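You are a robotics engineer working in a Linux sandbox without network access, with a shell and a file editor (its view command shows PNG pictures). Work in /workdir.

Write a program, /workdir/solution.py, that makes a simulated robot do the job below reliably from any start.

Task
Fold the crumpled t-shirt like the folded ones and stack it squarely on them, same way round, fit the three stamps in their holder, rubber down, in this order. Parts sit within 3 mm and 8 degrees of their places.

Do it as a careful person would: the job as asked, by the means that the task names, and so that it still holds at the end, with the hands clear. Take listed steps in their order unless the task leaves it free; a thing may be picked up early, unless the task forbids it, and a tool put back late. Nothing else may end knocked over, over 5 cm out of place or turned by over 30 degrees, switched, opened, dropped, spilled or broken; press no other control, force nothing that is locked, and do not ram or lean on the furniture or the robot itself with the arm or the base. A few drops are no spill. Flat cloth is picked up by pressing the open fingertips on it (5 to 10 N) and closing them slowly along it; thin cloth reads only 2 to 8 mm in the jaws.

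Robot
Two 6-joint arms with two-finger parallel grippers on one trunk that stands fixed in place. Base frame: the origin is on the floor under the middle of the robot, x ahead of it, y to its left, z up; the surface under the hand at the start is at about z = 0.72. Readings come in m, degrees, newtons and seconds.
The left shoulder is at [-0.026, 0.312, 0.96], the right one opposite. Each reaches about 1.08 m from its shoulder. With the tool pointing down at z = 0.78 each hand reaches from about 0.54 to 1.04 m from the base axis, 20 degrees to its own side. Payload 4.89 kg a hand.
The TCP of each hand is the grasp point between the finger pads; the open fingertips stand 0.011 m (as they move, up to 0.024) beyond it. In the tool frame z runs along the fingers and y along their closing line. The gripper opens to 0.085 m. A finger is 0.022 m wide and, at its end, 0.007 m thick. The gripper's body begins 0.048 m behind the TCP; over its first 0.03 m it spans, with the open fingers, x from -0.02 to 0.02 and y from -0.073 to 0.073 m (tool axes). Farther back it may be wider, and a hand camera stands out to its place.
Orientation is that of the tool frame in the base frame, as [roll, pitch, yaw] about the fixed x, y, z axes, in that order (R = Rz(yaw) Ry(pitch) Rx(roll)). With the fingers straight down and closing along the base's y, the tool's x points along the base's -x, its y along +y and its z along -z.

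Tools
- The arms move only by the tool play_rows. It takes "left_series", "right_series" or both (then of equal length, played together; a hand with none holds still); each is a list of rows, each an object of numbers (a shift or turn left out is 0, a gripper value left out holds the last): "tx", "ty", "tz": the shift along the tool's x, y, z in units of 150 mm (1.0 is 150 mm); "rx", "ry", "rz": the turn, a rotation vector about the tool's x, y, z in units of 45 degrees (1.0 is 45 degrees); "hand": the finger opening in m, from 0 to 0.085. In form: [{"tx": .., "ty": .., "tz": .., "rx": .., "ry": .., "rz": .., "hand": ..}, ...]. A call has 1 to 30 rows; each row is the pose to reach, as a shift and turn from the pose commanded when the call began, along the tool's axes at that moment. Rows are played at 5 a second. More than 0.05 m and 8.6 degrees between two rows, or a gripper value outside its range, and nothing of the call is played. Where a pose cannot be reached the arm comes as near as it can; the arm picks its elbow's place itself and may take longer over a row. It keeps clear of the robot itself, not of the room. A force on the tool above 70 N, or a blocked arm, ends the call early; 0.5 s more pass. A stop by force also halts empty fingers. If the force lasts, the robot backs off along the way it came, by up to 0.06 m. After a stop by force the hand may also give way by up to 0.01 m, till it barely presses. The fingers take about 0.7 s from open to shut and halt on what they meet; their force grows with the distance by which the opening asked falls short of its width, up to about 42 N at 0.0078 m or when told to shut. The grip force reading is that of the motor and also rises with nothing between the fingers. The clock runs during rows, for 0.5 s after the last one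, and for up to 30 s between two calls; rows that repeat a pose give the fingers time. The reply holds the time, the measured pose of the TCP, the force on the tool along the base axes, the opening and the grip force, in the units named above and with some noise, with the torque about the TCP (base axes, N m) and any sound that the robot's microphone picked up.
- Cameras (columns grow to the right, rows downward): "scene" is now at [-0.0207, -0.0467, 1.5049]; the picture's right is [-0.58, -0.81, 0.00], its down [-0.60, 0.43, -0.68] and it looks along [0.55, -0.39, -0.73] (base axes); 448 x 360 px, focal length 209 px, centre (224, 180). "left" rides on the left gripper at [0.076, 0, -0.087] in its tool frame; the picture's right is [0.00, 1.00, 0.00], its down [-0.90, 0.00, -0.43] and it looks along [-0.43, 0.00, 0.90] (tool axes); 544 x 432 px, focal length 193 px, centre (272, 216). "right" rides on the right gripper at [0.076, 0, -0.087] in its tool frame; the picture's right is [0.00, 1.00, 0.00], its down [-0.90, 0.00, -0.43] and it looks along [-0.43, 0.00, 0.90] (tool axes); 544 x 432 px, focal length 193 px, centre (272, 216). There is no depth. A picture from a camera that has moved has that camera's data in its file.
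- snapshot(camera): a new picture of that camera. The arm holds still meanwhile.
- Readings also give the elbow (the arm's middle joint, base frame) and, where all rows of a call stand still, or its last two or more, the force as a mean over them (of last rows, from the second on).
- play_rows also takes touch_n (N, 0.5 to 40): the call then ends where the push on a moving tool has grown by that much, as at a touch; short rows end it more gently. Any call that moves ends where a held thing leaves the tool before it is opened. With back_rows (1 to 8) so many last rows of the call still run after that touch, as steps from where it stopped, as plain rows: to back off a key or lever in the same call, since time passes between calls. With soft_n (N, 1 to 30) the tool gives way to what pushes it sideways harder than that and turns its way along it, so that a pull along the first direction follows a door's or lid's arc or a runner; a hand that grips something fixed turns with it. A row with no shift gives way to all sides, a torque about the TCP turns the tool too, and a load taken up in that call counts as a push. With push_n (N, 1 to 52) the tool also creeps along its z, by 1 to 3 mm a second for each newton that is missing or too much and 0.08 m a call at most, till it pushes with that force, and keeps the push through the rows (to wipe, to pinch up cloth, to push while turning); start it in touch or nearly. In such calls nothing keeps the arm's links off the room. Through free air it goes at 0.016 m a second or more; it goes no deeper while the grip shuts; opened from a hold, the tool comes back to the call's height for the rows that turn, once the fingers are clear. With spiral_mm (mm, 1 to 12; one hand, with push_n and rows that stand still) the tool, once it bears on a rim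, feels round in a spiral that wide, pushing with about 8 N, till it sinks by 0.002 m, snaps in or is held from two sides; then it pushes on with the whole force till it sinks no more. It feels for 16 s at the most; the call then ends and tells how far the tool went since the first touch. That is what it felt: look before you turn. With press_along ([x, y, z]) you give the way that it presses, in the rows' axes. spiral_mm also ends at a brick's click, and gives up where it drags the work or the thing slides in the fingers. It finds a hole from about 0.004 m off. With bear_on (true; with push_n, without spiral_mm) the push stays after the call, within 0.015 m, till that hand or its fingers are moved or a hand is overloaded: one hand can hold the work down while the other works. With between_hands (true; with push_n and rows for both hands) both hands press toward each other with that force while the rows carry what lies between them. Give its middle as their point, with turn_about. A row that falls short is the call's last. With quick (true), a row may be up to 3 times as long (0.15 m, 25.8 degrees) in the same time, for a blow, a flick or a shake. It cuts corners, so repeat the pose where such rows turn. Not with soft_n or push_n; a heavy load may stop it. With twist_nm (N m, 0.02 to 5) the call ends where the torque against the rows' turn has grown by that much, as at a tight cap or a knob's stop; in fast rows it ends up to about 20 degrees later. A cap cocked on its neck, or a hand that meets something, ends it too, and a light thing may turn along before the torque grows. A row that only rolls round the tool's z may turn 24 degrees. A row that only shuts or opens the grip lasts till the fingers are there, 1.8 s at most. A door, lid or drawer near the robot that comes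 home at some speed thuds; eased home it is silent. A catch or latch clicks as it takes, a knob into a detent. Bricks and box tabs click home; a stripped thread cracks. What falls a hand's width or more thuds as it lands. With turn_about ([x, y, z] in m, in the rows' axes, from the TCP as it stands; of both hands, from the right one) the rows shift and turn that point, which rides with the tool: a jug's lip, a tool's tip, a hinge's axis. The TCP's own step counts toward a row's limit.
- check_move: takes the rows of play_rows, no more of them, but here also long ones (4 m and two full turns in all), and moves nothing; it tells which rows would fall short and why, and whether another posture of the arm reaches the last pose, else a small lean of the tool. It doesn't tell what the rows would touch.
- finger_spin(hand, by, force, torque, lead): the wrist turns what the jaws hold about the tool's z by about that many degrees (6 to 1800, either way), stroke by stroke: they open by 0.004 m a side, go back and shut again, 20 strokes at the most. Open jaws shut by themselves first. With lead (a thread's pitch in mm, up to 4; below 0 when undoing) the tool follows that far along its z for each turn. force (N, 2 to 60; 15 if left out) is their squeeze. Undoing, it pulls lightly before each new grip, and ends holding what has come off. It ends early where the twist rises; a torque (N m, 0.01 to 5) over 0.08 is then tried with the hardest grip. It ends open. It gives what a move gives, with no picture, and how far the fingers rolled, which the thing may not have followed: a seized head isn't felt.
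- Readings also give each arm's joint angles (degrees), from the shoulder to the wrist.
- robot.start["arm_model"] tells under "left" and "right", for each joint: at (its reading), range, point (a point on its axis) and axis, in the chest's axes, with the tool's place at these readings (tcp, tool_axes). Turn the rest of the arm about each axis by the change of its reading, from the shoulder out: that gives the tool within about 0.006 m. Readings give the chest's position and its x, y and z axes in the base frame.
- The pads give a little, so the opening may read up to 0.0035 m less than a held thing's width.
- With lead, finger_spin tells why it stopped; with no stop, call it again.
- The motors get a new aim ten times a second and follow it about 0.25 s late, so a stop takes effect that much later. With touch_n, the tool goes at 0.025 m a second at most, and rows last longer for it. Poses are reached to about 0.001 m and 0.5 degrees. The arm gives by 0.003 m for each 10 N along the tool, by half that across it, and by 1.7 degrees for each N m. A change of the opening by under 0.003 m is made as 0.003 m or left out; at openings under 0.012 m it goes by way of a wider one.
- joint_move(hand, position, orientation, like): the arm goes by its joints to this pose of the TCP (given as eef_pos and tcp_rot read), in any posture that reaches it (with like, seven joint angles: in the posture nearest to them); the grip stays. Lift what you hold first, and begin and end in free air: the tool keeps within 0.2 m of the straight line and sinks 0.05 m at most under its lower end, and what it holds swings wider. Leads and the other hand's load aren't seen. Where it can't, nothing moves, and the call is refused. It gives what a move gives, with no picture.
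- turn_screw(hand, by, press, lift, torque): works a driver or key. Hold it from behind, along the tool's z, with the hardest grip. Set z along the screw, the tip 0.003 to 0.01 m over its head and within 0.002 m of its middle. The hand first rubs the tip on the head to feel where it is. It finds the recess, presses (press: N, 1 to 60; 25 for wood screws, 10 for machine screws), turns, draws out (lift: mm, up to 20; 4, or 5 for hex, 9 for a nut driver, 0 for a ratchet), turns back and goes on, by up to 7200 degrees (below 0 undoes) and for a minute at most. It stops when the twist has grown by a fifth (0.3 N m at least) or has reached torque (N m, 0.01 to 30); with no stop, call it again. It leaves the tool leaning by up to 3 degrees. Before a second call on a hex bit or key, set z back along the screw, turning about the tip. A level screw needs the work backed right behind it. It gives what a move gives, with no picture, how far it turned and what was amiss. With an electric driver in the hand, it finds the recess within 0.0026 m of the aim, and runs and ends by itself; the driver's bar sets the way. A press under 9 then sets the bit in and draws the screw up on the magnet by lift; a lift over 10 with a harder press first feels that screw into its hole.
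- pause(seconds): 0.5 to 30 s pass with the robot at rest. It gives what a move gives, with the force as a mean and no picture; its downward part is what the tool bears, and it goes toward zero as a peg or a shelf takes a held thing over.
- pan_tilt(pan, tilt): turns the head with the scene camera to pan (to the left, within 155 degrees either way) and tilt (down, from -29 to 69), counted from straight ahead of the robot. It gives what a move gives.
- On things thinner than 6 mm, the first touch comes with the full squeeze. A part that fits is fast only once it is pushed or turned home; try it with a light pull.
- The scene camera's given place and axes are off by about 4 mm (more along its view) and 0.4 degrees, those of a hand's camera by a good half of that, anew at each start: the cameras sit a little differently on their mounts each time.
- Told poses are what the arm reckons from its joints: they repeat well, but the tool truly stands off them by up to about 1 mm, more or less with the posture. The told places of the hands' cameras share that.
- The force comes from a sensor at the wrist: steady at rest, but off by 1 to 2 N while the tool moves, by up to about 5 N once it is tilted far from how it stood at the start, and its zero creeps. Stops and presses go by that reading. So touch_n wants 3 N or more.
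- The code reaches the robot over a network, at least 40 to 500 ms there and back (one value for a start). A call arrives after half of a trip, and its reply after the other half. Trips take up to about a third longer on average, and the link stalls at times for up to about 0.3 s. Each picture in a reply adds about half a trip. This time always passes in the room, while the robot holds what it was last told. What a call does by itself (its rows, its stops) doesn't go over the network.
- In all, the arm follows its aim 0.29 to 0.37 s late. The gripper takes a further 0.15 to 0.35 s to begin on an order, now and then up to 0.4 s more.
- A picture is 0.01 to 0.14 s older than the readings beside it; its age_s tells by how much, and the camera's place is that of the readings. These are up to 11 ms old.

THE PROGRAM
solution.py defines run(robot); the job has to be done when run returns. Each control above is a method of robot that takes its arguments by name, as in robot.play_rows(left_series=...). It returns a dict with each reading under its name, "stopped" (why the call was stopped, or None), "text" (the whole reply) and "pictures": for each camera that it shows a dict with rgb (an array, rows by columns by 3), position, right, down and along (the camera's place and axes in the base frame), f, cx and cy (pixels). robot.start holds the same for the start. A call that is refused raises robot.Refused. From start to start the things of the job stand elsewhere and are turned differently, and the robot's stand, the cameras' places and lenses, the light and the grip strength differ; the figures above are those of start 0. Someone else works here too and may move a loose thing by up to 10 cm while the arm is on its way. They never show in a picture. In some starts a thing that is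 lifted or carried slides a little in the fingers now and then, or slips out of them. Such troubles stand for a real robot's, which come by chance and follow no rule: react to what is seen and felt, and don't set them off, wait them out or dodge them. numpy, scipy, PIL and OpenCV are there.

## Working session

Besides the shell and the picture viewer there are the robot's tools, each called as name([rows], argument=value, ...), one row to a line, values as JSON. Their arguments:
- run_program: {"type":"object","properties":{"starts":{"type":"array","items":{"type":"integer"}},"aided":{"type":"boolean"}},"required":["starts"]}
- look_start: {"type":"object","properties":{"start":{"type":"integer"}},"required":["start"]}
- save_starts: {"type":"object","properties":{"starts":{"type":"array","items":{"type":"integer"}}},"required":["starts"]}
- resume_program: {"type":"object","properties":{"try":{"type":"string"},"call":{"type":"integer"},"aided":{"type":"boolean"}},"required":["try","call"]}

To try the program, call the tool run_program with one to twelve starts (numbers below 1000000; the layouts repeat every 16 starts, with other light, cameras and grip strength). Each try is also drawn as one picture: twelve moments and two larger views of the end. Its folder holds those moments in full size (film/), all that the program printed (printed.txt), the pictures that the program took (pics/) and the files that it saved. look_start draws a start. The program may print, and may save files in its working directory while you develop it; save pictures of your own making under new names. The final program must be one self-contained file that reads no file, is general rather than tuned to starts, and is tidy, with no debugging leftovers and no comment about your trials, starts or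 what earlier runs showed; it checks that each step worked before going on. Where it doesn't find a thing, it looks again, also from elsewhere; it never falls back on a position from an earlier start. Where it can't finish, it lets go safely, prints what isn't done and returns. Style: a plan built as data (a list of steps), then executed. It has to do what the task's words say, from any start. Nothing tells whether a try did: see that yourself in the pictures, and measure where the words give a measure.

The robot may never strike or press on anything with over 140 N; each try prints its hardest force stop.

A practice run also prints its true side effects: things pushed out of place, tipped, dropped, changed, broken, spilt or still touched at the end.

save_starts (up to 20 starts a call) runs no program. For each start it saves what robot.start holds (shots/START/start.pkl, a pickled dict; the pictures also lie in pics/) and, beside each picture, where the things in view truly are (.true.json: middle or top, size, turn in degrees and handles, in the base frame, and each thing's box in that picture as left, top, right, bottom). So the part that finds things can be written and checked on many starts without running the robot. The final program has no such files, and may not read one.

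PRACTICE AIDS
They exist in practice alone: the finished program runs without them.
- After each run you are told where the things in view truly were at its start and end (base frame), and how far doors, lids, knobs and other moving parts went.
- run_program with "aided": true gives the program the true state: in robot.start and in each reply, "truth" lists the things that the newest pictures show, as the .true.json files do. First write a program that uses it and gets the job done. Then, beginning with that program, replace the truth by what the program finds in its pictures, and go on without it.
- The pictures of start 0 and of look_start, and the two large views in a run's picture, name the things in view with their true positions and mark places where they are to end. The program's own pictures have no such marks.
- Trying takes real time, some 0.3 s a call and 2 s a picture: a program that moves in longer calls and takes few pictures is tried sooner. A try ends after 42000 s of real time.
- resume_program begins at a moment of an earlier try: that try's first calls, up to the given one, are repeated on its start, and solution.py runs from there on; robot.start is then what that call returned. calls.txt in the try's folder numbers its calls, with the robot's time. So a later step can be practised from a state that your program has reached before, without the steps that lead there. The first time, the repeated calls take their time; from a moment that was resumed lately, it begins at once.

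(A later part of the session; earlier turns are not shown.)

```bash
cd /workdir && cat src/i_fold.py
```

```text
# ---------------------------------------------------------------- steps: folding and stacking

FOLDING_ROOM = mirrored([(0.015, 0.07), (-0.1, 0.22), (-0.19, 0.195), (-0.2, 0.155), (-0.435, 0.15), (-0.45, 0.08)])
SleeveHold = namedtuple("SleeveHold", "down depth worth")
SLEEVE_HOLDS = (SleeveHold(0.0, PINCH_DEPTH, 0.03), SleeveHold(0.04, PINCH_DEPTH, 0.018), SleeveHold(0.015, 0.065, 0.015))
CROSS_FOLD_X = -0.228
CrossHold = namedtuple("CrossHold", "offsets lean worth")
CROSS_HOLDS = (CrossHold((0.068, -0.068), 0, AMPLE), CrossHold((0.076, -0.076), 0, 0.02),
               CrossHold((0.068, -0.068), 15, 0.015), CrossHold((0.068, -0.068), -15, 0.015), CrossHold((0,), 0, -0.008))
CROSS_DEPTH, CROSS_SPAN, CROSS_ARC = 0.04, 0.05, 0.35
CARRY_DEPTH, CARRY_SPAN = 0.05, 0.06
LAY_X = -0.062
PAT_SPOTS = np.array([(-0.18, 0), (-0.125, 0), (-0.07, 0)])


def fold_track(start, end, rest, lean=30, arc=0.4):
    """From a pinch in an arc over to the end, the fingers leaning back onto the fold."""
    over, t = end - start[:2], np.linspace(0.25, 1, 4)
    turn = 2 * wrap(bearing(over) - bearing(start[4:]))
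    heights = 0.004 + (rest - 0.004) * t + arc * norm(over) * np.sin(np.pi * t)
    return np.vstack([start, pose(start[:2] + np.outer(1 - np.cos(np.pi * t), over / 2), TABLE_Z + heights,
                                  start[3] + turn * t, np.outer(-lean * t, unit(over)))])


def side_tracks(outline, side, hold=SLEEVE_HOLDS[0]):
    """Tracks that fold in the sleeve and the hem's corner where these stand out on this side, the longer first."""
    x, y = outline[:, 0], side * outline[:, 1]
    line = np.interp(x, *np.transpose(FOLDED_SIDE[:-3:-1]))
    tracks = []
    for beyond in sorted((np.where(zone, y - line, -1) for zone in (x > -0.25, x < -0.38)), key=np.max, reverse=True):
        if beyond.max() > 0.019:
            edge_x = x[beyond > beyond.max() - 0.02].mean()
            down, depth, _ = hold if edge_x > -0.25 else SLEEVE_HOLDS[0]
            i = np.argmax(beyond - 10 * abs(x - edge_x + down) - (beyond < beyond.max() - 0.035))
            start = pinch_pose(outline[i], vec(0, -side), min(depth, 0.005 + beyond[i] / 2))
            end_y = min(2 * line[i] - side * start[1] + 0.004, side * start[1] - 0.03)
            tracks.append(fold_track(start, vec(min(x[i], -0.1), side * end_y), 0.018))
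    return tracks


def end_edge(outline, y, end):
    """The point of an outline's collar end (1) or hem end (-1) that lies so far from its middle line."""
    return outline[np.argmin(abs(outline[:, 1] - y) + (end * outline[:, 0] < (end * outline[:, 0]).max() - 0.06))]


def cross_tracks(outline, hold):
    """Tracks that fold the hem end over the collar end."""
    tracks = []
    for y in hold.offsets:
        start = pinch_pose(end_edge(outline, y, -1), vec(1, 0), CROSS_DEPTH)
        tracks.append(fold_track(start, vec(2 * CROSS_FOLD_X - start[0] - 0.004, 1.04 * start[1]), 0.021, 15, CROSS_ARC))
        tracks[-1][1:, 5] += hold.lean * vec(0.5, 1, 1, 1) - 6 * np.sign(y)
    return tracks


def turning_tracks(outline, places, z, goal, goal_z):
    """Tracks that lift the folded shirt by its collar and lay it down the other side up, for each of its places."""
    start = pinch_pose(end_edge(outline, 0, 1), vec(-1, 0), CARRY_DEPTH, z)
    lift = [start, pose(start[:2] - (0.1, 0), PILE_Z + 0.22, start[3])]
    lay = lay_track(vec(LAY_X, 0), start[3] + 180, vec(1, 0), 0.16, 20, 0.018, 0.01, goal_z)
    lay[0, 2] = PILE_Z + 0.21
    return chained(tracks_at([lift], places), tracks_at([lay], goal))


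def folding_margins(room, places, outline):
    """The margins for all folds at each place; one hand will do for the sides, but two are better."""
    def margins(*tracks, most=AMPLE):
        return np.minimum(margins_of(room, tracks_at(tracks, places)), most)

    found = [np.max([margins(*cross_tracks(STRIP[0], hold), most=hold.worth) for hold in CROSS_HOLDS], 0)]
    for side in (1, -1):
        if tracks := side_tracks(outline, side):
            first = np.max([margins(side_tracks(outline, side, hold)[0], most=hold.worth) for hold in SLEEVE_HOLDS], 0)
            found.append(np.maximum(margins(*tracks), np.min([first, *map(margins, tracks[1:])], 0)))
    return np.min(found, 0)


def places_to_fold(room, pile):
    """The best places for the flat shirt, and their margins."""
    places, clear = room.places(FOLDING_ROOM, 2500)
    fitness = soft_least(clear + 0.012, margins_of(room, tracks_at(flat_tracks(HEM_HOLD, True), places)))
    good = varied(places, fitness, 450)
    places, fitness = places[good], fitness[good]
    carrying = margins_of(room, turning_tracks(PACKET[0], places, TABLE_Z, pile, PILE_Z))
    fitness = soft_least(fitness, folding_margins(room, places, FLAT[0]) - 0.005, carrying)
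    good = fitting(fitness + 0.005)
    good = good[varied(places[good], fitness[good], 100)]
    return places[good], fitness[good]


def shirt_as(work, *shapes):
    """The shirt's place, and its outline in its own frame; it has to have one of these shapes."""
    cloth = find_shirt(work)
    fits = [cloth.find(shape, work.shirt_angle + np.arange(-20, 21, 5)) for shape in shapes] if cloth else []
    fit = max(fits, key=lambda fit: fit.share, default=None)
    if not fit or fit.share < 0.6:
        raise Spoilt("the shirt has lost its shape")
    work.shirt_angle = fit.place[2]
    return fit.place, unplaced(cloth.outline, fit.place)


def first_with_room(work, place, choices):
    """The way along the first of these sets of tracks for which the arms have room, or else the roomiest."""
    ways = []
    for tracks in choices:
        ways.append(best_way(work.room, tracks_at(tracks, place)))
        if ways[-1].margin > 0.005 * work.setbacks:
            break
    return max(ways, key=lambda way: way.margin)


def fold_over(work, way, span=0.04, sweep=0.0):
    if way.margin < BARELY + ENOUGH:
        raise Spoilt("the shirt lies out of reach")
    work.pinch(way, span)
    work.move(*legs_of(way.poses, GENTLE))
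    work.release(sweep=sweep)


def fold_side(work, side):
    """Folds one side in, and again whatever of it still stands out."""
    for folds_left in range(4, -1, -1):
        place, outline = shirt_as(work, *STAGES[side])
        choices = [side_tracks(outline, side, hold) for hold in SLEEVE_HOLDS]
        if not choices[0]:
            return
        if folds_left:
            fold_over(work, first_with_room(work, place, (tracks[:count] for tracks in choices for count in (2, 1))))
    raise Spoilt("a side of the shirt still stands out")


def fold_across(work):
    """Folds the hem end over the collar end; the print stays underneath."""
    if packet_on_table(work):
        return
    place, outline = shirt_as(work, STRIP)
    *two_handed, one_handed = (cross_tracks(outline, hold) for hold in CROSS_HOLDS)
    way = first_with_room(work, place, two_handed)
    if way.margin < BARELY + 0.005 * work.setbacks:
        way = first_with_room(work, place, [one_handed])
    fold_over(work, way, CROSS_SPAN, 0.05)
    work.shirt_near = placed(PACKET_MIDDLE, place)
    if not packet_on_table(work):
        raise Spoilt("the folded shirt is not neat")


def neat(cloth, fit):
    return fit if fit and fit.share > 0.8 and 0.03 < cloth.area < 0.047 else None


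def packet_on_table(work):
    """The fit of the shirt if it lies neatly folded on the table with its print down, else None."""
    cloth = find_shirt(work)
    return cloth and not cloth.print and neat(cloth, cloth.find(PACKET, work.shirt_angle + np.arange(-20, 21, 5)))


def stack_seen(work):
    return Cloth(work.look(placed(PACKET_MIDDLE, work.pile), 0.33, PILE_Z + 0.015, 0.3, 0.0015))


def turn_over(work, cloth, place, z, goal, goal_z):
    """Lifts the folded shirt by its collar and lays it at the goal the other side up, so that its curl falls open."""
    way = best_way(work.room, turning_tracks(unplaced(cloth.outline, place), place, z, goal, goal_z))
    if way.margin < BARELY:
        raise Spoilt("the folded shirt lies out of reach")
    work.cloth = cloth
    work.pinch(way, CARRY_SPAN)
    work.carry(*legs_of(way.poses, GENTLE, 0, 1), *legs_of(way.poses, 0.3, 1, 2))
    work.carry(*legs_of(way.poses, 0.15, 2))
    work.release(sweep=0.06)


def pat_down(work):
    """Pats the shirt on the pile flat, first along its middle and then to both sides of it."""
    pats = list(itertools.product((0.03, 0.08), PAT_SPOTS))
    track = [pose(spot, PILE_Z + height + fingertip(gap) - fingertip(0))
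             for gap, spot in pats for height in (0.072, 0.032, 0.012, 0.072)]
    way = best_way(work.room, tracks_at([track[-1], *track], work.pile))
    work.travel({hand: poses[0] for hand, poses in way.poses.items()})
    for i, (gap, _) in enumerate(pats):
        work.move(*(leg for k, speed in enumerate((GENTLE, 0.12, 0.05, GENTLE), 4 * i)
                    for leg in legs_of(way.poses, speed, k, k + 1, dict.fromkeys(way.poses, gap))))


def lies_squarely(work, cloth):
    """Whether the shirt on the pile keeps within its edges, and its print lies as that of the pile."""
    aside, turn = unplaced(cloth.print.middle, work.pile)[1], wrap(bearing(cloth.print.collarwards) - work.pile[2])
    return from_pile(work, cloth.outline).max() < 0.02 and abs(aside) < 0.018 and abs(turn) < 8


def stack_shirt(work):
    """Turns the folded shirt over onto the pile; if it is not square with it, takes it back and does so again."""
    for tries_left in (2, 1, 0):
        packet = packet_on_table(work)
        if not packet:
            raise Spoilt("the shirt has come unfolded")
        cloth, work.pile = work.cloth, find_pile(work, placed(PACKET_MIDDLE, work.pile))
        turn_over(work, cloth, packet.place, TABLE_Z, work.pile, PILE_Z)
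        pat_down(work)
        cloth = stack_seen(work)
        stacked = neat(cloth, cloth.packet())
        if stacked and lies_squarely(work, cloth):
            return
        if not stacked or not tries_left:
            raise Spoilt("the shirt does not lie squarely on the pile")
        turn_over(work, cloth, stacked.place, PILE_Z, packet.place, TABLE_Z)
```

```bash
cd /workdir && cat src/a_base.py src/b_see.py
```

```text
import contextlib
import itertools
from collections import Counter, namedtuple

import cv2
import numpy as np
from scipy import ndimage
from scipy.spatial import cKDTree
from scipy.spatial.transform import Rotation

HANDS = ("left", "right")
TABLE_Z = 0.72
OPEN, EMPTY_GAP = 0.085, 0.0006


class Setback(Exception):
    """An action did not work out; the scene has to be looked at anew."""


class Spoilt(Setback):
    """What earlier steps had achieved is lost."""


# ---------------------------------------------------------------- geometry

def vec(*numbers):
    return np.array(numbers, float)


def norm(v):
    return np.linalg.norm(v, axis=-1)


def unit(v):
    v = np.asarray(v, float)
    return v / np.maximum(norm(v), 1e-9)[..., None]


def dot(a, b):
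    return np.einsum("...i,...i", a, b)[..., None]


def heading(degrees):
    angle = np.radians(degrees)
    return np.stack([np.cos(angle), np.sin(angle)], -1)


def level(degrees):
    return np.concatenate([heading(degrees), np.zeros(np.shape(degrees) + (1,))], -1)


def bearing(v):
    v = np.asarray(v)
    return np.degrees(np.arctan2(v[..., 1], v[..., 0]))


def wrap(degrees, period=360.0):
    return (degrees + period / 2) % period - period / 2


def turned(points, degrees):
    points = np.asarray(points, float)
    c, s = np.cos(np.radians(degrees)), np.sin(np.radians(degrees))
    x, y = points[..., 0], points[..., 1]
    return np.stack([c * x - s * y, s * x + c * y], -1)


def placed(points, place):
    """Points of a flat thing's own frame in the base frame; place is (x, y, degrees)."""
    place = np.asarray(place, float)
    return turned(points, place[..., 2]) + place[..., :2]


def unplaced(points, place):
    return turned(np.asarray(points) - place[:2], -place[2])


def mirrored(side):
    """The outline that has this side and its mirror image."""
    return np.vstack([side, np.multiply(side[::-1], (1, -1))])


def other(hand):
    return HANDS[hand == "left"]


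# ---------------------------------------------------------------- the arms' build
# A pose is (x, y, z, yaw, lean x, lean y). At yaw 0 the fingers close along the base's y;
# the lean, in degrees, is the way in which they point off the vertical.

SIDE = {"left": 1.0, "right": -1.0}
ARM_FOOT = {hand: vec(0.06, 0.42 * SIDE[hand]) for hand in HANDS}
SHOULDER_Z, UPPER_ARM, FOREARM = 0.96, 0.425, 0.392
WRIST_ASIDE, WRIST_AHEAD, TOOL_LENGTH = 0.134, 0.1, 0.242
STRETCH_LIMIT = 0.80
STRETCH_LEAST = 0.165
ROLL_LIMIT = 163.0
LINK_RADII = vec(0.02, 0.02, 0.037, 0.041, 0.045, 0.045, 0.09, 0.05, 0.097)
TRUNK = np.array([[(0.14, -0.55, 0.785), (0.14, 0.55, 0.785)], [(-0.086, 0, 0.8), (-0.086, 0, 1.5)]])
TRUNK_RADII = vec(0.035, 0.07)


def pose(xy, z, yaw=0.0, lean=(0.0, 0.0)):
    xy, lean = np.asarray(xy, float), np.asarray(lean, float)
    return np.stack(np.broadcast_arrays(xy[..., 0], xy[..., 1], z, yaw, lean[..., 0], lean[..., 1]), -1)


def raised(p, by):
    return p + vec(0, 0, by, 0, 0, 0)


def tool_axes(p):
    tilt = Rotation.from_rotvec([p[5], -p[4], 0], degrees=True)
    return (tilt * Rotation.from_euler("z", p[3], degrees=True)).as_matrix() @ np.diag([-1.0, 1.0, -1.0])


def pointing(p):
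    tilt = np.radians(norm(p[..., 4:]))[..., None]
    return np.concatenate([unit(p[..., 4:]) * np.sin(tilt), -np.cos(tilt)], -1)


def fingertip(gap):
    """How far the fingertips stand beyond the TCP at this opening."""
    return 0.011 + 0.94 * (np.sqrt(0.05715 ** 2 - (gap / 2 - 0.005) ** 2) - 0.0431)


Posture = namedtuple("Posture", "stretch swing joints")


def posture(hand, p):
    """How far the arm is stretched and swung at poses p, and its joints from the TCP to the elbow."""
    along = pointing(p)
    wrist = p[..., :3] - TOOL_LENGTH * along
    out = wrist[..., :2] - ARM_FOOT[hand]
    swing = bearing(out) + SIDE[hand] * np.degrees(np.arcsin(WRIST_ASIDE / np.maximum(norm(out), WRIST_ASIDE)))
    aside = level(swing - 90 * SIDE[hand])
    knuckle = wrist - WRIST_AHEAD * SIDE[hand] * unit(np.cross(aside, along))
    forearm_end = knuckle - WRIST_ASIDE * aside
    shoulder = np.append(ARM_FOOT[hand], SHOULDER_Z)
    stretch = norm(forearm_end - shoulder)
    line = unit(forearm_end - shoulder)
    ahead = np.minimum((stretch ** 2 + UPPER_ARM ** 2 - FOREARM ** 2) / (2 * stretch), UPPER_ARM)[..., None]
    elbow = shoulder + ahead * line + np.sqrt(UPPER_ARM ** 2 - ahead ** 2) * SIDE[hand] * np.cross(aside, line)
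    return Posture(stretch, swing, np.stack([p[..., :3], wrist, knuckle, forearm_end, elbow], -2))


def within_reach(hand, p):
    """The poses p, leaning outwards or inwards as far as it takes to reach them."""
    p = np.array(p, float)
    outwards, most = unit(p[..., :2] - ARM_FOOT[hand]), np.interp(p[..., 2], (0.77, 0.8, 1.05), (35, 55, 80))
    for _ in range(24):
        stretch, lean = posture(hand, p).stretch, np.sum(p[..., 4:] * outwards, -1)
        far, near = (stretch > STRETCH_LIMIT - 0.01) & (lean < most), (stretch < STRETCH_LEAST + 0.015) & (lean > -25)
        if not np.any(far | near):
            break
        p[..., 4:] += outwards * (5.0 * far - 5.0 * near)[..., None]
    return p


def reach_to(points):
    """The distance of points from the foot of the nearer arm."""
    return np.min([norm(points - foot) for foot in ARM_FOOT.values()], 0)


def roll(hand, p):
    """The last joint's turn from the middle of its range."""
    return p[..., 3] - posture(hand, p).swing


def arm_links(hand, p):
    """The ends of capsules that cover the arm, from the jaws and the camera to the shoulder."""
    _, swing, joints = posture(hand, p)
    tcp, wrist, knuckle, forearm_end, elbow = np.moveaxis(joints, -2, 0)
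    along, aside, back = pointing(p), level(swing - 90 * SIDE[hand]), level(p[..., 3] + 180)
    back = unit(back - along * dot(back, along))
    jaws, lens, across = tcp - 0.03 * along, tcp - 0.1 * along, 0.05 * np.cross(along, back)
    shoulder = np.broadcast_to(np.append(ARM_FOOT[hand], SHOULDER_Z), tcp.shape)
    ends = [(jaws - across, jaws + across), (lens, lens + 0.075 * back), (tcp - 0.09 * along, wrist - 0.04 * along),
            (wrist, knuckle), (knuckle, forearm_end), (forearm_end, elbow), (elbow, elbow + 0.16 * aside),
            (elbow + 0.144 * aside, shoulder + 0.144 * aside), (shoulder + 0.135 * aside, shoulder)]
    return np.stack([np.stack(pair, -2) for pair in ends], -3)


def capsules_apart(first, first_radii, second, second_radii):
    """The least gap between two sets of capsules."""
    (a, a_end), (b, b_end) = np.moveaxis(first[..., None, :, :], -2, 0), np.moveaxis(second[..., None, :, :, :], -2, 0)
    u, v, w = a_end - a, b_end - b, a - b
    uu, vv, uv, uw, vw = dot(u, u), dot(v, v), dot(u, v), dot(u, w), dot(v, w)
    s = np.clip((uv * vw - vv * uw) / (uu * vv - uv ** 2 + 1e-12), 0, 1)
    t = np.clip((uv * s + vw) / vv, 0, 1)
    s = np.clip((uv * t - uw) / uu, 0, 1)
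    return (norm(w + s * u - t * v) - first_radii[:, None] - second_radii).min((-1, -2))


def arms_apart(left, right):
    return capsules_apart(arm_links("left", left), LINK_RADII, arm_links("right", right), LINK_RADII) - 0.018


def clear_of_itself(links):
    """The gap of an arm to the trunk, and of its hand to its own upper arm."""
    trunk = capsules_apart(links[..., :7, :, :], LINK_RADII[:7], TRUNK, TRUNK_RADII)
    own = capsules_apart(links[..., :3, :, :], LINK_RADII[:3], links[..., 7:, :, :], LINK_RADII[7:])
    return np.minimum(trunk, own) - 0.008


# ---------------------------------------------------------------- moving

ROW_TIME = 0.2
FAST, BRISK, GENTLE = 0.55, 0.35, 0.2

Leg = namedtuple("Leg", "poses speed gaps", defaults=(FAST, {}))


def grip_leg(hands, gap):
    return Leg({}, gaps={hand: gap for hand in hands})


class Arms:
    """Plays legs of motion, given as poses in the base frame, and keeps the newest readings."""

    def __init__(self, robot):
        self.robot = robot
        self.readings = robot.start
        self.balances = {}

    def call(self, control, **arguments):
        try:
            reply = getattr(self.robot, control)(**arguments)
        except self.robot.Refused as refusal:
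            raise Setback(f"{control} was refused: {refusal}") from refusal
        if "left_eef_pos" in reply:
            self.readings = reply
        return reply

    def snapshot(self, camera):
        return {**self.call("snapshot", camera=camera)["pictures"][camera], "balance": self.balances.get(camera, 0)}

    def gap(self, hand):
        return self.readings[hand + "_finger_gap"]

    def holds(self, hand):
        return self.gap(hand) > EMPTY_GAP and self.readings[hand + "_grasp_force"] > 1.5

    def force(self, hand):
        return vec(*self.readings[hand + "_contact_force"])

    def pose(self, hand):
        position = self.readings[hand + "_eef_pos"]
        axes = Rotation.from_euler("xyz", self.readings[hand + "_tcp_rot"], degrees=True).as_matrix()
        lean = unit(axes[:2, 2]) * np.degrees(np.arctan2(norm(axes[:2, 2]), -axes[2, 2]))
        upright = Rotation.from_rotvec([-lean[1], lean[0], 0], degrees=True).as_matrix() @ axes
        p = pose(position[:2], position[2], bearing(-upright[:2, 0]), lean)
        p[3] += wrap(roll(hand, p)) - roll(hand, p)
        return p

    def aim(self, hand):
        """The pose that the hand is told to hold: where it is, plus what the arm gives under a push."""
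        push = self.force(hand)[2]
        return raised(self.pose(hand), -0.0003 * push if push > 3 else 0.0)

    def rows(self, legs, quick):
        """The legs as rows for each hand; motion eases in and out wherever the hands rest."""
        hands = [hand for hand in HANDS if any(hand in leg.poses or hand in leg.gaps for leg in legs)]
        first = np.array([self.aim(hand) for hand in hands])
        here, stations = first, []
        for moving, group in itertools.groupby(legs, lambda leg: bool(leg.poses)):
            group = list(group)
            if not moving:
                stations += [(here, leg.gaps) for leg in group]
                continue
            knots, times = [here], [0.0]
            for leg in group:
                here = np.array([leg.poses.get(hand, p) for hand, p in zip(hands, here)])
                change = here - knots[-1]
                turn = (abs(change[:, 3]) + norm(change[:, 4:])).max() / (110.0 if quick else 40.0)
                times.append(times[-1] + max(norm(change[:, :3]).max() / leg.speed, turn, 1e-3))
                knots.append(here)
            paces = np.ones(int(np.ceil(times[-1] / ROW_TIME + 1.1)))
            paces[0], paces[-1] = 0.55, 0.35
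            for time in np.cumsum(paces) / paces.sum() * times[-1]:
                i = min(np.searchsorted(times, time), len(group)) - 1
                share = (time - times[i]) / (times[i + 1] - times[i])
                gaps = {hand: gap for leg in group[:i + 1] for hand, gap in leg.gaps.items()}
                stations.append((knots[i] + share * (knots[i + 1] - knots[i]), gaps))
        series = {}
        for k, hand in enumerate(hands):
            axes = tool_axes(first[k])
            series[hand + "_series"] = []
            for poses, gaps in stations:
                shift = axes.T @ (poses[k, :3] - first[k, :3]) / 0.15
                turn = Rotation.from_matrix(axes.T @ tool_axes(poses[k])).as_rotvec(degrees=True) / 45
                row = dict(zip(("tx", "ty", "tz", "rx", "ry", "rz"), np.round([*shift, *turn], 6).tolist()))
                if hand in gaps:
                    row["hand"] = float(gaps[hand])
                series[hand + "_series"].append(row)
        return series

    def play(self, *legs, **options):
        """Plays the legs in one call where they fit into one, and returns the last reply."""
        series = self.rows(legs, quick=not options)
        count = len(next(iter(series.values())))
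        if count > 30:
            if len(legs) == 1:
                halfway = {hand: (self.pose(hand) + p) / 2 for hand, p in legs[0].poses.items()}
                legs = (legs[0]._replace(poses=halfway), legs[0])
            reply = self.play(*legs[:len(legs) // 2], **options)
            return reply if cut_short(reply) else self.play(*legs[len(legs) // 2:], **options)
        if not options and any(long_rows(rows) for rows in series.values()):
            options = {"quick": True}
        return self.call("play_rows", **series, **options)


def long_rows(rows):
    steps = np.diff([[0.0] * 6] + [list(row.values())[:6] for row in rows], axis=0)
    return norm(steps[:, :3]).max() * 0.15 > 0.049 or norm(steps[:, 3:]).max() * 45 > 8.4


def cut_short(reply):
    return bool(reply["stopped"]) or "out of reach" in reply["text"]


# ---------------------------------------------------------------- seeing

SHIRT_TINT = vec(-0.305, 0, 0.075)


class Grid:
    """A square-celled map of the table's plane: rows run along x, columns along y."""

    def __init__(self, low, high, cell):
        self.low, self.cell = np.asarray(low, float), cell
        axes = [np.arange(a, b, cell) for a, b in zip(low, high)]
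        self.points = np.stack(np.meshgrid(*axes, indexing="ij"), -1)

    def read(self, values, points, outside=0.0):
        index = np.moveaxis((np.asarray(points) - self.low) / self.cell, -1, 0)
        found = ndimage.map_coordinates(np.asarray(values, np.float32), index.reshape(2, -1), order=1, cval=outside)
        return found.reshape(index.shape[1:])

    def depth(self, mask):
        """Distance to the mask's border: positive inside, negative outside."""
        inside, outside = (cv2.distanceTransform(m.astype(np.uint8), cv2.DIST_L2, 5) for m in (mask, ~mask))
        return (np.minimum(inside, 1e4) - np.minimum(outside, 1e4) + np.where(mask, -0.5, 0.5)) * self.cell

    def grown(self, mask, by):
        return self.depth(mask) > -by

    def opened(self, mask, by):
        return mask & self.grown(self.depth(mask) > by, by + self.cell)

    def closed(self, mask, by):
        return ~self.opened(~mask, by)

    def ring(self, mask, inner, outer):
        return abs(self.depth(mask) + (inner + outer) / 2) < (outer - inner) / 2

    def inside(self, corners):
        cells = np.round((corners - self.low) / self.cell).astype(np.int32)
        return cv2.fillPoly(np.zeros(self.points.shape[:2], np.uint8), [cells[:, ::-1].copy()], 1) > 0

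    def area(self, mask):
        return mask.sum() * self.cell ** 2

    def outline(self, mask, spacing=0.004):
        contours, _ = cv2.findContours(mask.astype(np.uint8), cv2.RETR_EXTERNAL, cv2.CHAIN_APPROX_NONE)
        ring = max(contours, key=cv2.contourArea)[:, 0, ::-1] * self.cell + self.low
        points, normals = resampled(ndimage.gaussian_filter1d(ring, 1.0, axis=0, mode="wrap"), spacing)
        return points + normals * self.cell / 2, normals


def resampled(ring, spacing):
    """Evenly spaced points round a closed line, anticlockwise, and their outward normals."""
    following = np.roll(ring, -1, axis=0)
    if np.sum(ring[:, 0] * following[:, 1] - ring[:, 1] * following[:, 0]) < 0:
        ring = ring[::-1]
    ring = np.vstack([ring, ring[:1]])
    run = np.append(0, np.cumsum(norm(np.diff(ring, axis=0))))
    at = np.linspace(0, run[-1], max(8, int(run[-1] / spacing)), endpoint=False)
    points = np.stack([np.interp(at, run, ring[:, k]) for k in (0, 1)], -1)
    return points, turned(unit(np.roll(points, -1, axis=0) - np.roll(points, 1, axis=0)), -90)


def project(picture, xy, z):
    offset = np.concatenate([xy, np.broadcast_to(z, xy.shape[:-1])[..., None]], -1) - picture["position"]
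    depth = np.maximum(offset @ picture["along"], 1e-4)
    return (picture["cx"] - 0.5 + picture["f"] * (offset @ picture["right"]) / depth,
            picture["cy"] - 0.5 + picture["f"] * (offset @ picture["down"]) / depth)


class View:
    """A picture laid on one level, as if seen from straight above. A hand's gap masks its fingers."""

    def __init__(self, picture, grid, z, gap=None):
        self.picture, self.grid, self.z = picture, grid, z
        self.u, self.v = u, v = project(picture, grid.points, z)
        rows, columns = picture["rgb"].shape[:2]
        self.seen = (u > 1) & (v > 1) & (u < columns - 2) & (v < rows - 2)
        if gap is not None:
            aside, below = abs(u - picture["cx"]) / picture["f"], (v - picture["cy"]) / picture["f"]
            finger = 4.0 * gap - 0.05
            self.seen &= ~((below > 0.05) & (aside > finger) & (aside < finger + 0.37))
            self.seen &= ~((below > 0.31) & (aside > finger)) & (below < 0.62)
        self.rgb = self.laid(cv2.GaussianBlur(np.asarray(picture["rgb"], np.float32), (0, 0), 0.6))
        red, green, blue = np.moveaxis(np.log(self.rgb + 4) + np.float32(picture.get("balance", 0)), -1, 0)
        self.light, self.red_blue, self.red_green, self.green_blue = green, red - blue, red - green, green - blue

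    def laid(self, image):
        return cv2.remap(image, self.u.astype(np.float32), self.v.astype(np.float32), cv2.INTER_LINEAR)

    def blue(self):
        return self.seen & (self.red_blue < -0.17) & (self.green_blue < 0.07)

    def red(self):
        return self.seen & (self.red_green > 0.45) & (self.green_blue < 0.35)

    def green(self):
        return self.seen & (self.red_green < -0.08) & (self.green_blue > 0.16)

    def yellow(self):
        return self.seen & (self.green_blue - 1.5 * self.red_green > 0.3) & (self.red_green > -0.05)

    def orange(self):
        glaring = (self.rgb[..., 0] > 250) & (self.red_green > 0.25) & (self.red_blue > 0.65)
        return self.seen & (glaring | (self.red_green > 0.3) & (self.green_blue > 0.42) & (self.red_blue > 0.88))

    def wooden(self):
        return self.seen & (self.red_blue > 0.47)

    def plain(self):
        """Wide, even stretches that are neither cloth, nor floor, nor the robot's dark base."""
        shades = cv2.GaussianBlur(np.log(np.asarray(self.picture["rgb"], np.float32) + 10), (0, 0), 1.5)
        shades = np.dstack([shades[..., 1], 1.5 * (shades[..., 0] - shades[..., 2])])
        slope = np.sqrt(np.sum(np.square(np.gradient(shades, axis=(0, 1))), (0, 3)))
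        even = self.seen & (self.laid(slope) < 0.015) & ~self.blue() & ~self.wooden()
        even &= self.light > np.percentile(np.append(self.light[self.seen], 0), 90) - 0.85
        return joined(blobs(self.grid, self.grid.opened(even, 0.012), 0.03), self.grid)


def colour_balance(views):
    """What has to be added to one camera's log colours to give the shirts in its views their usual tint."""
    tints = np.vstack([np.dstack([view.red_green, 0 * view.light, -view.green_blue])[view.grid.opened(view.blue(), 0.02)]
                       for view in views])
    return np.clip(SHIRT_TINT - np.median(tints, 0), -0.1, 0.1) if len(tints) > 150 else np.zeros(3)


def blobs(grid, mask, least_area=0.0):
    """The mask's connected parts, the largest first."""
    labels, _ = ndimage.label(mask)
    areas = np.bincount(labels.ravel())[1:] * grid.cell ** 2
    return [labels == i + 1 for i in np.argsort(-areas) if areas[i] >= least_area]


def joined(pieces, grid):
    return sum(pieces, np.zeros(grid.points.shape[:2], bool))


def hull(mask):
    filled = np.zeros(mask.shape, np.uint8)
    if mask.any():
        cv2.fillConvexPoly(filled, cv2.convexHull(np.int32(np.argwhere(mask)[:, ::-1])), 1)
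    return filled > 0


def box_round(points):
    """The place of the smallest rectangle round the points, with its x along the short side."""
    middle, size, angle = cv2.minAreaRect(np.float32(points * 1000))
    return vec(*np.divide(middle, 1000), angle + 90 * (size[0] > size[1]))
```

```bash
cd /workdir && cat src/c_shirt.py src/d_room.py src/k_plan.py
```

```text
# ---------------------------------------------------------------- the shirt
# The shirt's own frame: the origin is the top of the collar, and x points from the hem to the collar.

SHIRT_LENGTH, SHIRT_AREA = 0.425, 0.138
PACKET_LENGTH, PACKET_WIDTH = 0.215, 0.184
PACKET_MIDDLE, PRINT_X = vec(-PACKET_LENGTH / 2, 0), -0.144
NECKLINE = [(-0.012, 0.0), (-0.009, 0.025), (0.0, 0.048), (-0.012, 0.056)]
OPEN_SIDE = NECKLINE + [(-0.046, 0.133), (-0.105, 0.238), (-0.196, 0.197), (-0.18, 0.155), (-SHIRT_LENGTH, 0.148)]
FOLDED_SIDE = NECKLINE + [(-0.028, PACKET_WIDTH / 2), (-SHIRT_LENGTH, 0.085)]
SLANTED_SIDE = FOLDED_SIDE[:-1] + OPEN_SIDE[-1:]
PACKET_SIDE = FOLDED_SIDE[:-1] + [(-PACKET_LENGTH, 0.088)]


def pattern(left, right, keep=lambda x, y: x < 1):
    """Points and normals of the outline with these two sides, or of the part of it that is kept."""
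    points, normals = resampled(np.vstack([left, np.multiply(right[:0:-1], (1, -1))]), 0.008)
    return points[keep(*points.T)], normals[keep(*points.T)]


def sleeveless(x, y):
    return (x < -0.22) | (abs(y) < 0.115)


FLAT = pattern(OPEN_SIDE, OPEN_SIDE)
HEM = pattern(OPEN_SIDE, OPEN_SIDE, lambda x, y: x < -0.32)
SHOULDERS = pattern(OPEN_SIDE, OPEN_SIDE, lambda x, y: (x > -0.07) & (abs(y) < 0.16))
CUFF = pattern(OPEN_SIDE, OPEN_SIDE, lambda x, y: (y > 0.165) & (0.91 * y - 0.41 * x > 0.228))
BODY = pattern(OPEN_SIDE, OPEN_SIDE, sleeveless)
HALF_OPEN = pattern(FOLDED_SIDE, OPEN_SIDE, sleeveless)
STRIP = pattern(FOLDED_SIDE, FOLDED_SIDE)
STAGES = {1: (BODY, pattern(SLANTED_SIDE, OPEN_SIDE, sleeveless), HALF_OPEN),
          -1: (HALF_OPEN, pattern(FOLDED_SIDE, SLANTED_SIDE), STRIP)}
PACKET = pattern(PACKET_SIDE, PACKET_SIDE)

Print = namedtuple("Print", "middle collarwards")


def rigid_fit(own, found, weights):
    a, b = (np.average(points, axis=0, weights=weights) for points in (own, found))
    moments = ((own - a) * weights[:, None]).T @ (found - b)
    angle = np.degrees(np.arctan2(moments[0, 1] - moments[1, 0], np.trace(moments)))
    return vec(*(b - turned(a, angle)), angle)


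def nearness(a, b):
    return np.exp(-norm(a[:, None] - b[None]) ** 2 / (2 * 0.08 ** 2))


class Fit:
    """A pattern laid on the cloth's outline, and bent a little to follow it."""

    def __init__(self, cloth, shape, place):
        tree = cKDTree(np.hstack([cloth.outline, 0.02 * cloth.normals]))
        self.place, self.own = np.array(place, float), shape[0]
        self.pull = np.zeros_like(self.own)
        kernel = nearness(self.own, self.own)
        for reach, bend in [(0.035, False)] * 3 + [(0.022, False)] * 4 + [(0.025, True)] * 4 + [(0.017, True)] * 3:
            normals = turned(shape[1], self.place[2])
            distance, index = tree.query(np.hstack([self.at(self.own), 0.02 * normals]))
            weights = np.maximum(1 - (distance / reach) ** 2, 0) + 1e-6
            if bend:
                misses = cloth.outline[index] - placed(self.own, self.place)
                self.pull = np.linalg.solve(kernel + np.diag(0.7 / weights), misses)
            else:
                self.place = rigid_fit(self.own, cloth.outline[index], weights)
        self.share = np.mean(np.clip(2 - distance / 0.007, 0, 1))

    def bend(self):
        return norm(self.at(self.own) - placed(self.own, self.place)).max()

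    def at(self, own):
        own = np.asarray(own, float)
        return placed(own, self.place) + (nearness(own.reshape(-1, 2), self.own) @ self.pull).reshape(own.shape)


class Cloth:
    """The largest piece of blue cloth in a view, with its print."""

    def __init__(self, view, ignore=False):
        self.view, self.grid = view, view.grid
        grid = self.grid
        pieces = blobs(grid, grid.opened(view.blue() & ~np.asarray(ignore), 0.003), 0.008)
        if not pieces:
            raise Setback("the shirt is not in view")
        self.print, printed = self.find_print(pieces[0])
        self.mask = ndimage.binary_fill_holes(blobs(grid, pieces[0] | printed)[0])
        self.points, self.area = grid.points[self.mask], grid.area(self.mask)
        self.middle = self.points.mean(0)
        self.outline, self.normals = grid.outline(self.mask)
        self.whole = grid.area(grid.grown(self.mask, 0.005) & ~view.seen) < 0.0002

    def find_print(self, blue):
        """The print (heart, flower and leaf in a row), if its heart shows, and the cells that it covers."""
        grid, view = self.grid, self.view
        hearts = blobs(grid, hull(blue) & grid.grown(blue, 0.03) & view.red(), 0.0003)
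        if not hearts:
            return None, np.zeros_like(blue)
        heart = grid.points[hearts[0]].mean(0)
        marks = ndimage.binary_fill_holes(grid.closed(blue | hearts[0], 0.06)) & ~blue & view.seen
        marks &= norm(grid.points - heart) < 0.125
        marks &= grid.grown(grid.opened(marks, 0.004), 0.006)
        beside = marks & ~grid.grown(hearts[0], 0.005) & (view.green() | (norm(grid.points - heart) < 0.08))
        if grid.area(beside) < 0.0002:
            return None, marks
        across = unit(grid.points[beside].mean(0) - heart)
        return Print(heart + 0.049 * across, turned(across, 90)), marks

    def find(self, shape, angles=range(-180, 180, 5)):
        """The best fit of a pattern anywhere on the outline."""
        own, own_angles = shape[0], bearing(shape[1])
        centre, cell = own.mean(0), 0.008
        low, guesses = self.middle - 0.5, []
        for angle in angles:
            i, j = np.nonzero(abs(wrap(bearing(self.normals)[:, None] - own_angles - angle)) < 15)
            spots = self.outline[i] - turned(own[j] - centre, angle)
            hits = np.zeros((126, 126, len(own)), bool)
            hits[(*np.clip((spots - low) / cell, 0, 125).astype(int).T, j)] = True
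            votes = ndimage.maximum_filter(hits, (2, 2, 1)).sum(-1)
            peak = np.unravel_index(votes.argmax(), votes.shape)
            guesses.append((votes.max(), vec(*(low + cell * np.array(peak) - turned(centre, angle)), angle)))
        guesses.sort(key=lambda guess: -guess[0])
        return max((Fit(self, shape, place) for _, place in guesses[:12]), key=lambda fit: fit.share)

    def packet(self):
        """The fit of the folded shirt's outline, print up, or None."""
        if self.print:
            origin = self.print.middle - PRINT_X * self.print.collarwards
            return Fit(self, PACKET, (*origin, bearing(self.print.collarwards)))

    def tips(self):
        """The points of the outline that stand out from the cloth's bulk, the farthest out first."""
        depth = self.grid.depth(self.mask)
        out = -self.grid.read(self.grid.depth(depth > 0.6 * depth.max()), self.outline)
        peaks = np.flatnonzero(out == ndimage.maximum_filter1d(out, 15, mode="wrap"))
        return self.outline[peaks[np.argsort(-out[peaks])]]

    def ends(self):
        """The two ends of a drawn-out shirt along one side, the collar's if the print shows; the heart's end first."""
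        spans = norm(self.outline[:, None] - self.outline)
        ends = self.outline[list(np.unravel_index(spans.argmax(), spans.shape))]
        aside = turned(unit(ends[0] - ends[1]), 90)
        aside *= np.sign(aside @ (self.print.collarwards if self.print else vec(1, 0)))
        return self.outline[[np.argmax(self.outline @ (turned(aside, way) + 0.6 * aside)) for way in (90, -90)]]

    def slack_edge(self):
        """The narrow tip of a shirt pulled into a triangle, and the direction of the straight edge that leaves it."""
        tip, far = sorted(self.ends(), key=lambda end: np.sum(norm(self.points - end) < 0.12))
        i = norm(self.outline - tip).argmin()
        edges = [self.outline[(i + way * np.arange(12, 56)) % len(self.outline)] for way in (1, -1)]
        edge = min(edges, key=lambda points: unit(points[-1] - points[0]) @ unit(far - tip))
        along = unit(edge[-1] - edge[0])
        straight = np.ptp(edge @ turned(along, 90)) < 0.016
        return (tip, along) if straight and 0.15 < along @ unit(far - tip) < 0.88 else None

    def creased(self, place, low, high):
        """The share of a box, given in the shirt's own frame, that shows creases."""
        own = unplaced(self.grid.points, place)
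        fine, coarse = (cv2.GaussianBlur(self.view.light, (0, 0), size / self.grid.cell) for size in (0.003, 0.014))
        return np.mean(abs(fine - coarse)[((low < own) & (own < high)).all(-1)] > 0.04)

    def edge(self, near, inwards, within=0.03):
        """Where the cloth begins on the line through near."""
        line = near + np.arange(-within, within, 0.001)[:, None] * inwards
        on = self.grid.read(self.mask, line) > 0.5
        return line[np.argmax(on)] if on.any() and not on[0] else near

    def nearest(self, point):
        return self.outline[norm(self.outline - point).argmin()]

    def inwards(self, point):
        return unit(self.points[norm(self.points - point) < 0.045].mean(0) - point)


# ---------------------------------------------------------------- the room

ROOM_GRID = Grid((0.1, -1.3), (1.3, 1.3), 0.008)
TALL_Z = 1.0
PILE_Z = 0.762


class Room:
    """Where the tables are clear, where tall things stand and where shirts and the holder may lie."""

    def __init__(self, views):
        self.grid = grid = ROOM_GRID
        plain, seen = [view.plain() for view in views], sum(view.seen for view in views)

        def agreed(colour):
            return sum(colour(view) for view in views) >= np.maximum(1, 0.55 * seen)

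        self.table = grid.opened(grid.grown(sum(plain) >= np.clip(seen, 1, 2), 0.021), 0.04)
        self.shirts = self.on_table(grid.closed(agreed(View.blue), 0.02), 0.01)
        self.holders = self.on_table(grid.closed(agreed(View.orange), 0.01), 0.004)
        shirts, holders = joined(self.shirts, grid), joined(self.holders, grid)
        bare = [mask & self.table | view.blue() & grid.grown(shirts, 0.05) for view, mask in zip(views, plain)]
        tall = self.tall(views, bare) & ~grid.grown(shirts | holders, 0.075)
        self.tall_distance = -grid.depth(joined(blobs(grid, tall, 0.007), grid))
        self.litter = agreed(View.wooden) & ~grid.grown(shirts, 0.01)
        self.clear = self.vacant = self.clear_depth = None
        self.chance = np.random.default_rng(0)

    def on_table(self, mask, least_area):
        pieces = [ndimage.binary_fill_holes(piece) for piece in blobs(self.grid, mask, least_area)]
        return [piece for piece in pieces if self.table[self.grid.ring(piece, 0.03, 0.12)].mean() > 0.15]

    def tall(self, views, bare):
        """Places behind clear table over which no camera sees through to bare table."""
        grid, solid = self.grid, np.zeros_like(self.table)
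        for z in np.arange(0.86, TALL_Z, 0.02):
            through = np.zeros_like(solid)
            for view, mask in zip(views, bare):
                eye = vec(*view.picture["position"])
                behind = eye[:2] + (grid.points - eye[:2]) * (eye[2] - TABLE_Z) / (eye[2] - z)
                through |= grid.read(grid.grown(mask, 0.015), behind) > 0.5
            solid |= ~through
        nearer = [grid.points - unit(grid.points) * step for step in np.arange(0.05, 0.4, 0.05)]
        return grid.opened(solid & ~self.table & (grid.read(self.table, nearer).max(0) > 0.5), 0.012)

    def settle(self, pile, heap):
        """Counts the table under the crumpled shirt as clear, but not that round the pile and small things."""
        grid = self.grid
        table = self.table | grid.grown(heap, 0.07) & hull(self.table & grid.grown(heap, 0.2))
        self.clear = table & ~grid.grown(pile | self.litter, 0.015)
        self.vacant = grid.closed(table, 0.08) & ~grid.grown(pile | joined(self.holders, grid), 0.02)
        self.clear_depth = grid.depth(self.clear)

    def note(self, taken=(), put=()):
        """Notes the spots from which stamps are taken, and those where stamps are put."""
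        for spot in taken:
            self.clear |= self.vacant & (norm(self.grid.points - spot) < 0.075)
        for spot in put:
            self.clear &= norm(self.grid.points - spot) > 0.04
        self.clear_depth = self.grid.depth(self.clear)

    def middle(self, piece):
        return self.grid.points[piece].mean(0)

    def tall_distance_at(self, points):
        return np.maximum(self.grid.read(self.tall_distance, points, 1.0), 0)

    def clearance(self, points):
        return self.grid.read(self.clear_depth, points, -1.0)

    def places(self, shape, count):
        """Places at which a flat shape lies on clear table, and its margin at each."""
        spots = self.grid.points[::2, ::2][self.clear_depth[::2, ::2] > 0.08]
        spots = spots[np.max([norm(spots - foot) for foot in ARM_FOOT.values()], 0) < 1.0]
        if not len(spots):
            raise Setback("no clear table is within reach")
        angles, middle = np.arange(-180, 180, 10.0), (np.min(shape, 0) + np.max(shape, 0)) / 2
        origins = spots[:, None] - turned(middle, angles)
        places = np.dstack([origins, np.broadcast_to(angles, origins.shape[:2])]).reshape(-1, 3)
        rings = np.vstack([resampled(middle + (shape - middle) * size, 0.045)[0] for size in (0.8, 0.6, 0.4, 0.15)])
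        margins = self.clearance(placed(np.vstack([resampled(shape, 0.04)[0], rings]), places[:, None])).min(-1)
        scatter = self.chance.uniform(0, 0.03, len(places))
        best = fitting(margins)
        best = best[np.argsort(-np.minimum(margins, 0.03)[best] - scatter[best])[:count]]
        return places[best], margins[best]


def fitting(margins):
    """The indices of the positive margins, or of the widest ones where there are hardly any such."""
    return np.flatnonzero(margins > min(0.0, margins.max() - 0.012))


def varied(places, margins, count):
    """The indices of the places with the widest margins, with no more of one angle than is worth it."""
    order = np.argsort(-margins)
    ranks = np.tril(places[order, 2][:, None] == places[order, 2]).sum(1)
    return order[np.argsort(0.15 * ranks / count - margins[order])[:count]]


# ---------------------------------------------------------------- the plan

Step = namedtuple("Step", "name action arguments needs attempts", defaults=((), None, 4))

PLAN = [
    Step("survey the tables", survey, attempts=3),
    Step("make room to fold", make_room, needs="survey the tables", attempts=2),
    Step("spread the shirt out on its face", spread_shirt, needs="survey the tables", attempts=8),
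    Step("fold in one side", fold_side, (1,), "spread the shirt out on its face"),
    Step("fold in the other side", fold_side, (-1,), "fold in one side"),
    Step("fold the hem end over", fold_across, needs="fold in the other side"),
    Step("stack the shirt on the pile", stack_shirt, needs="fold the hem end over"),
    Step("measure the holder", find_holder, needs="survey the tables", attempts=2),
    *(Step(f"fit the {stamp.name} stamp", fit_stamp, (stamp,), "measure the holder", 6) for stamp in STAMPS),
    Step("take the hands clear", Worker.travel, ({},), attempts=2),
]
REDO_FROM = 2


def run(robot):
    work, done, failures, index = Worker(robot), {None}, Counter(), 0
    while index < len(PLAN):
        step = PLAN[index]
        if step.needs not in done or failures[step.name] >= step.attempts:
            index += 1
            continue
        try:
            work.setbacks = failures[step.name]
            step.action(work, *step.arguments)
            done.add(step.name)
            index += 1
        except Setback as setback:
            print(f"{step.name}: {setback}")
            failures[step.name] += 1
            work.let_go()
            if isinstance(setback, Spoilt) and failures[step.name] < step.attempts:
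                done -= {later.name for later in PLAN[REDO_FROM:]}
                index = REDO_FROM
    missing = [step.name for step in PLAN if step.name not in done]
    print("Not done: " + "; ".join(missing) if missing else "All steps are done.")
```

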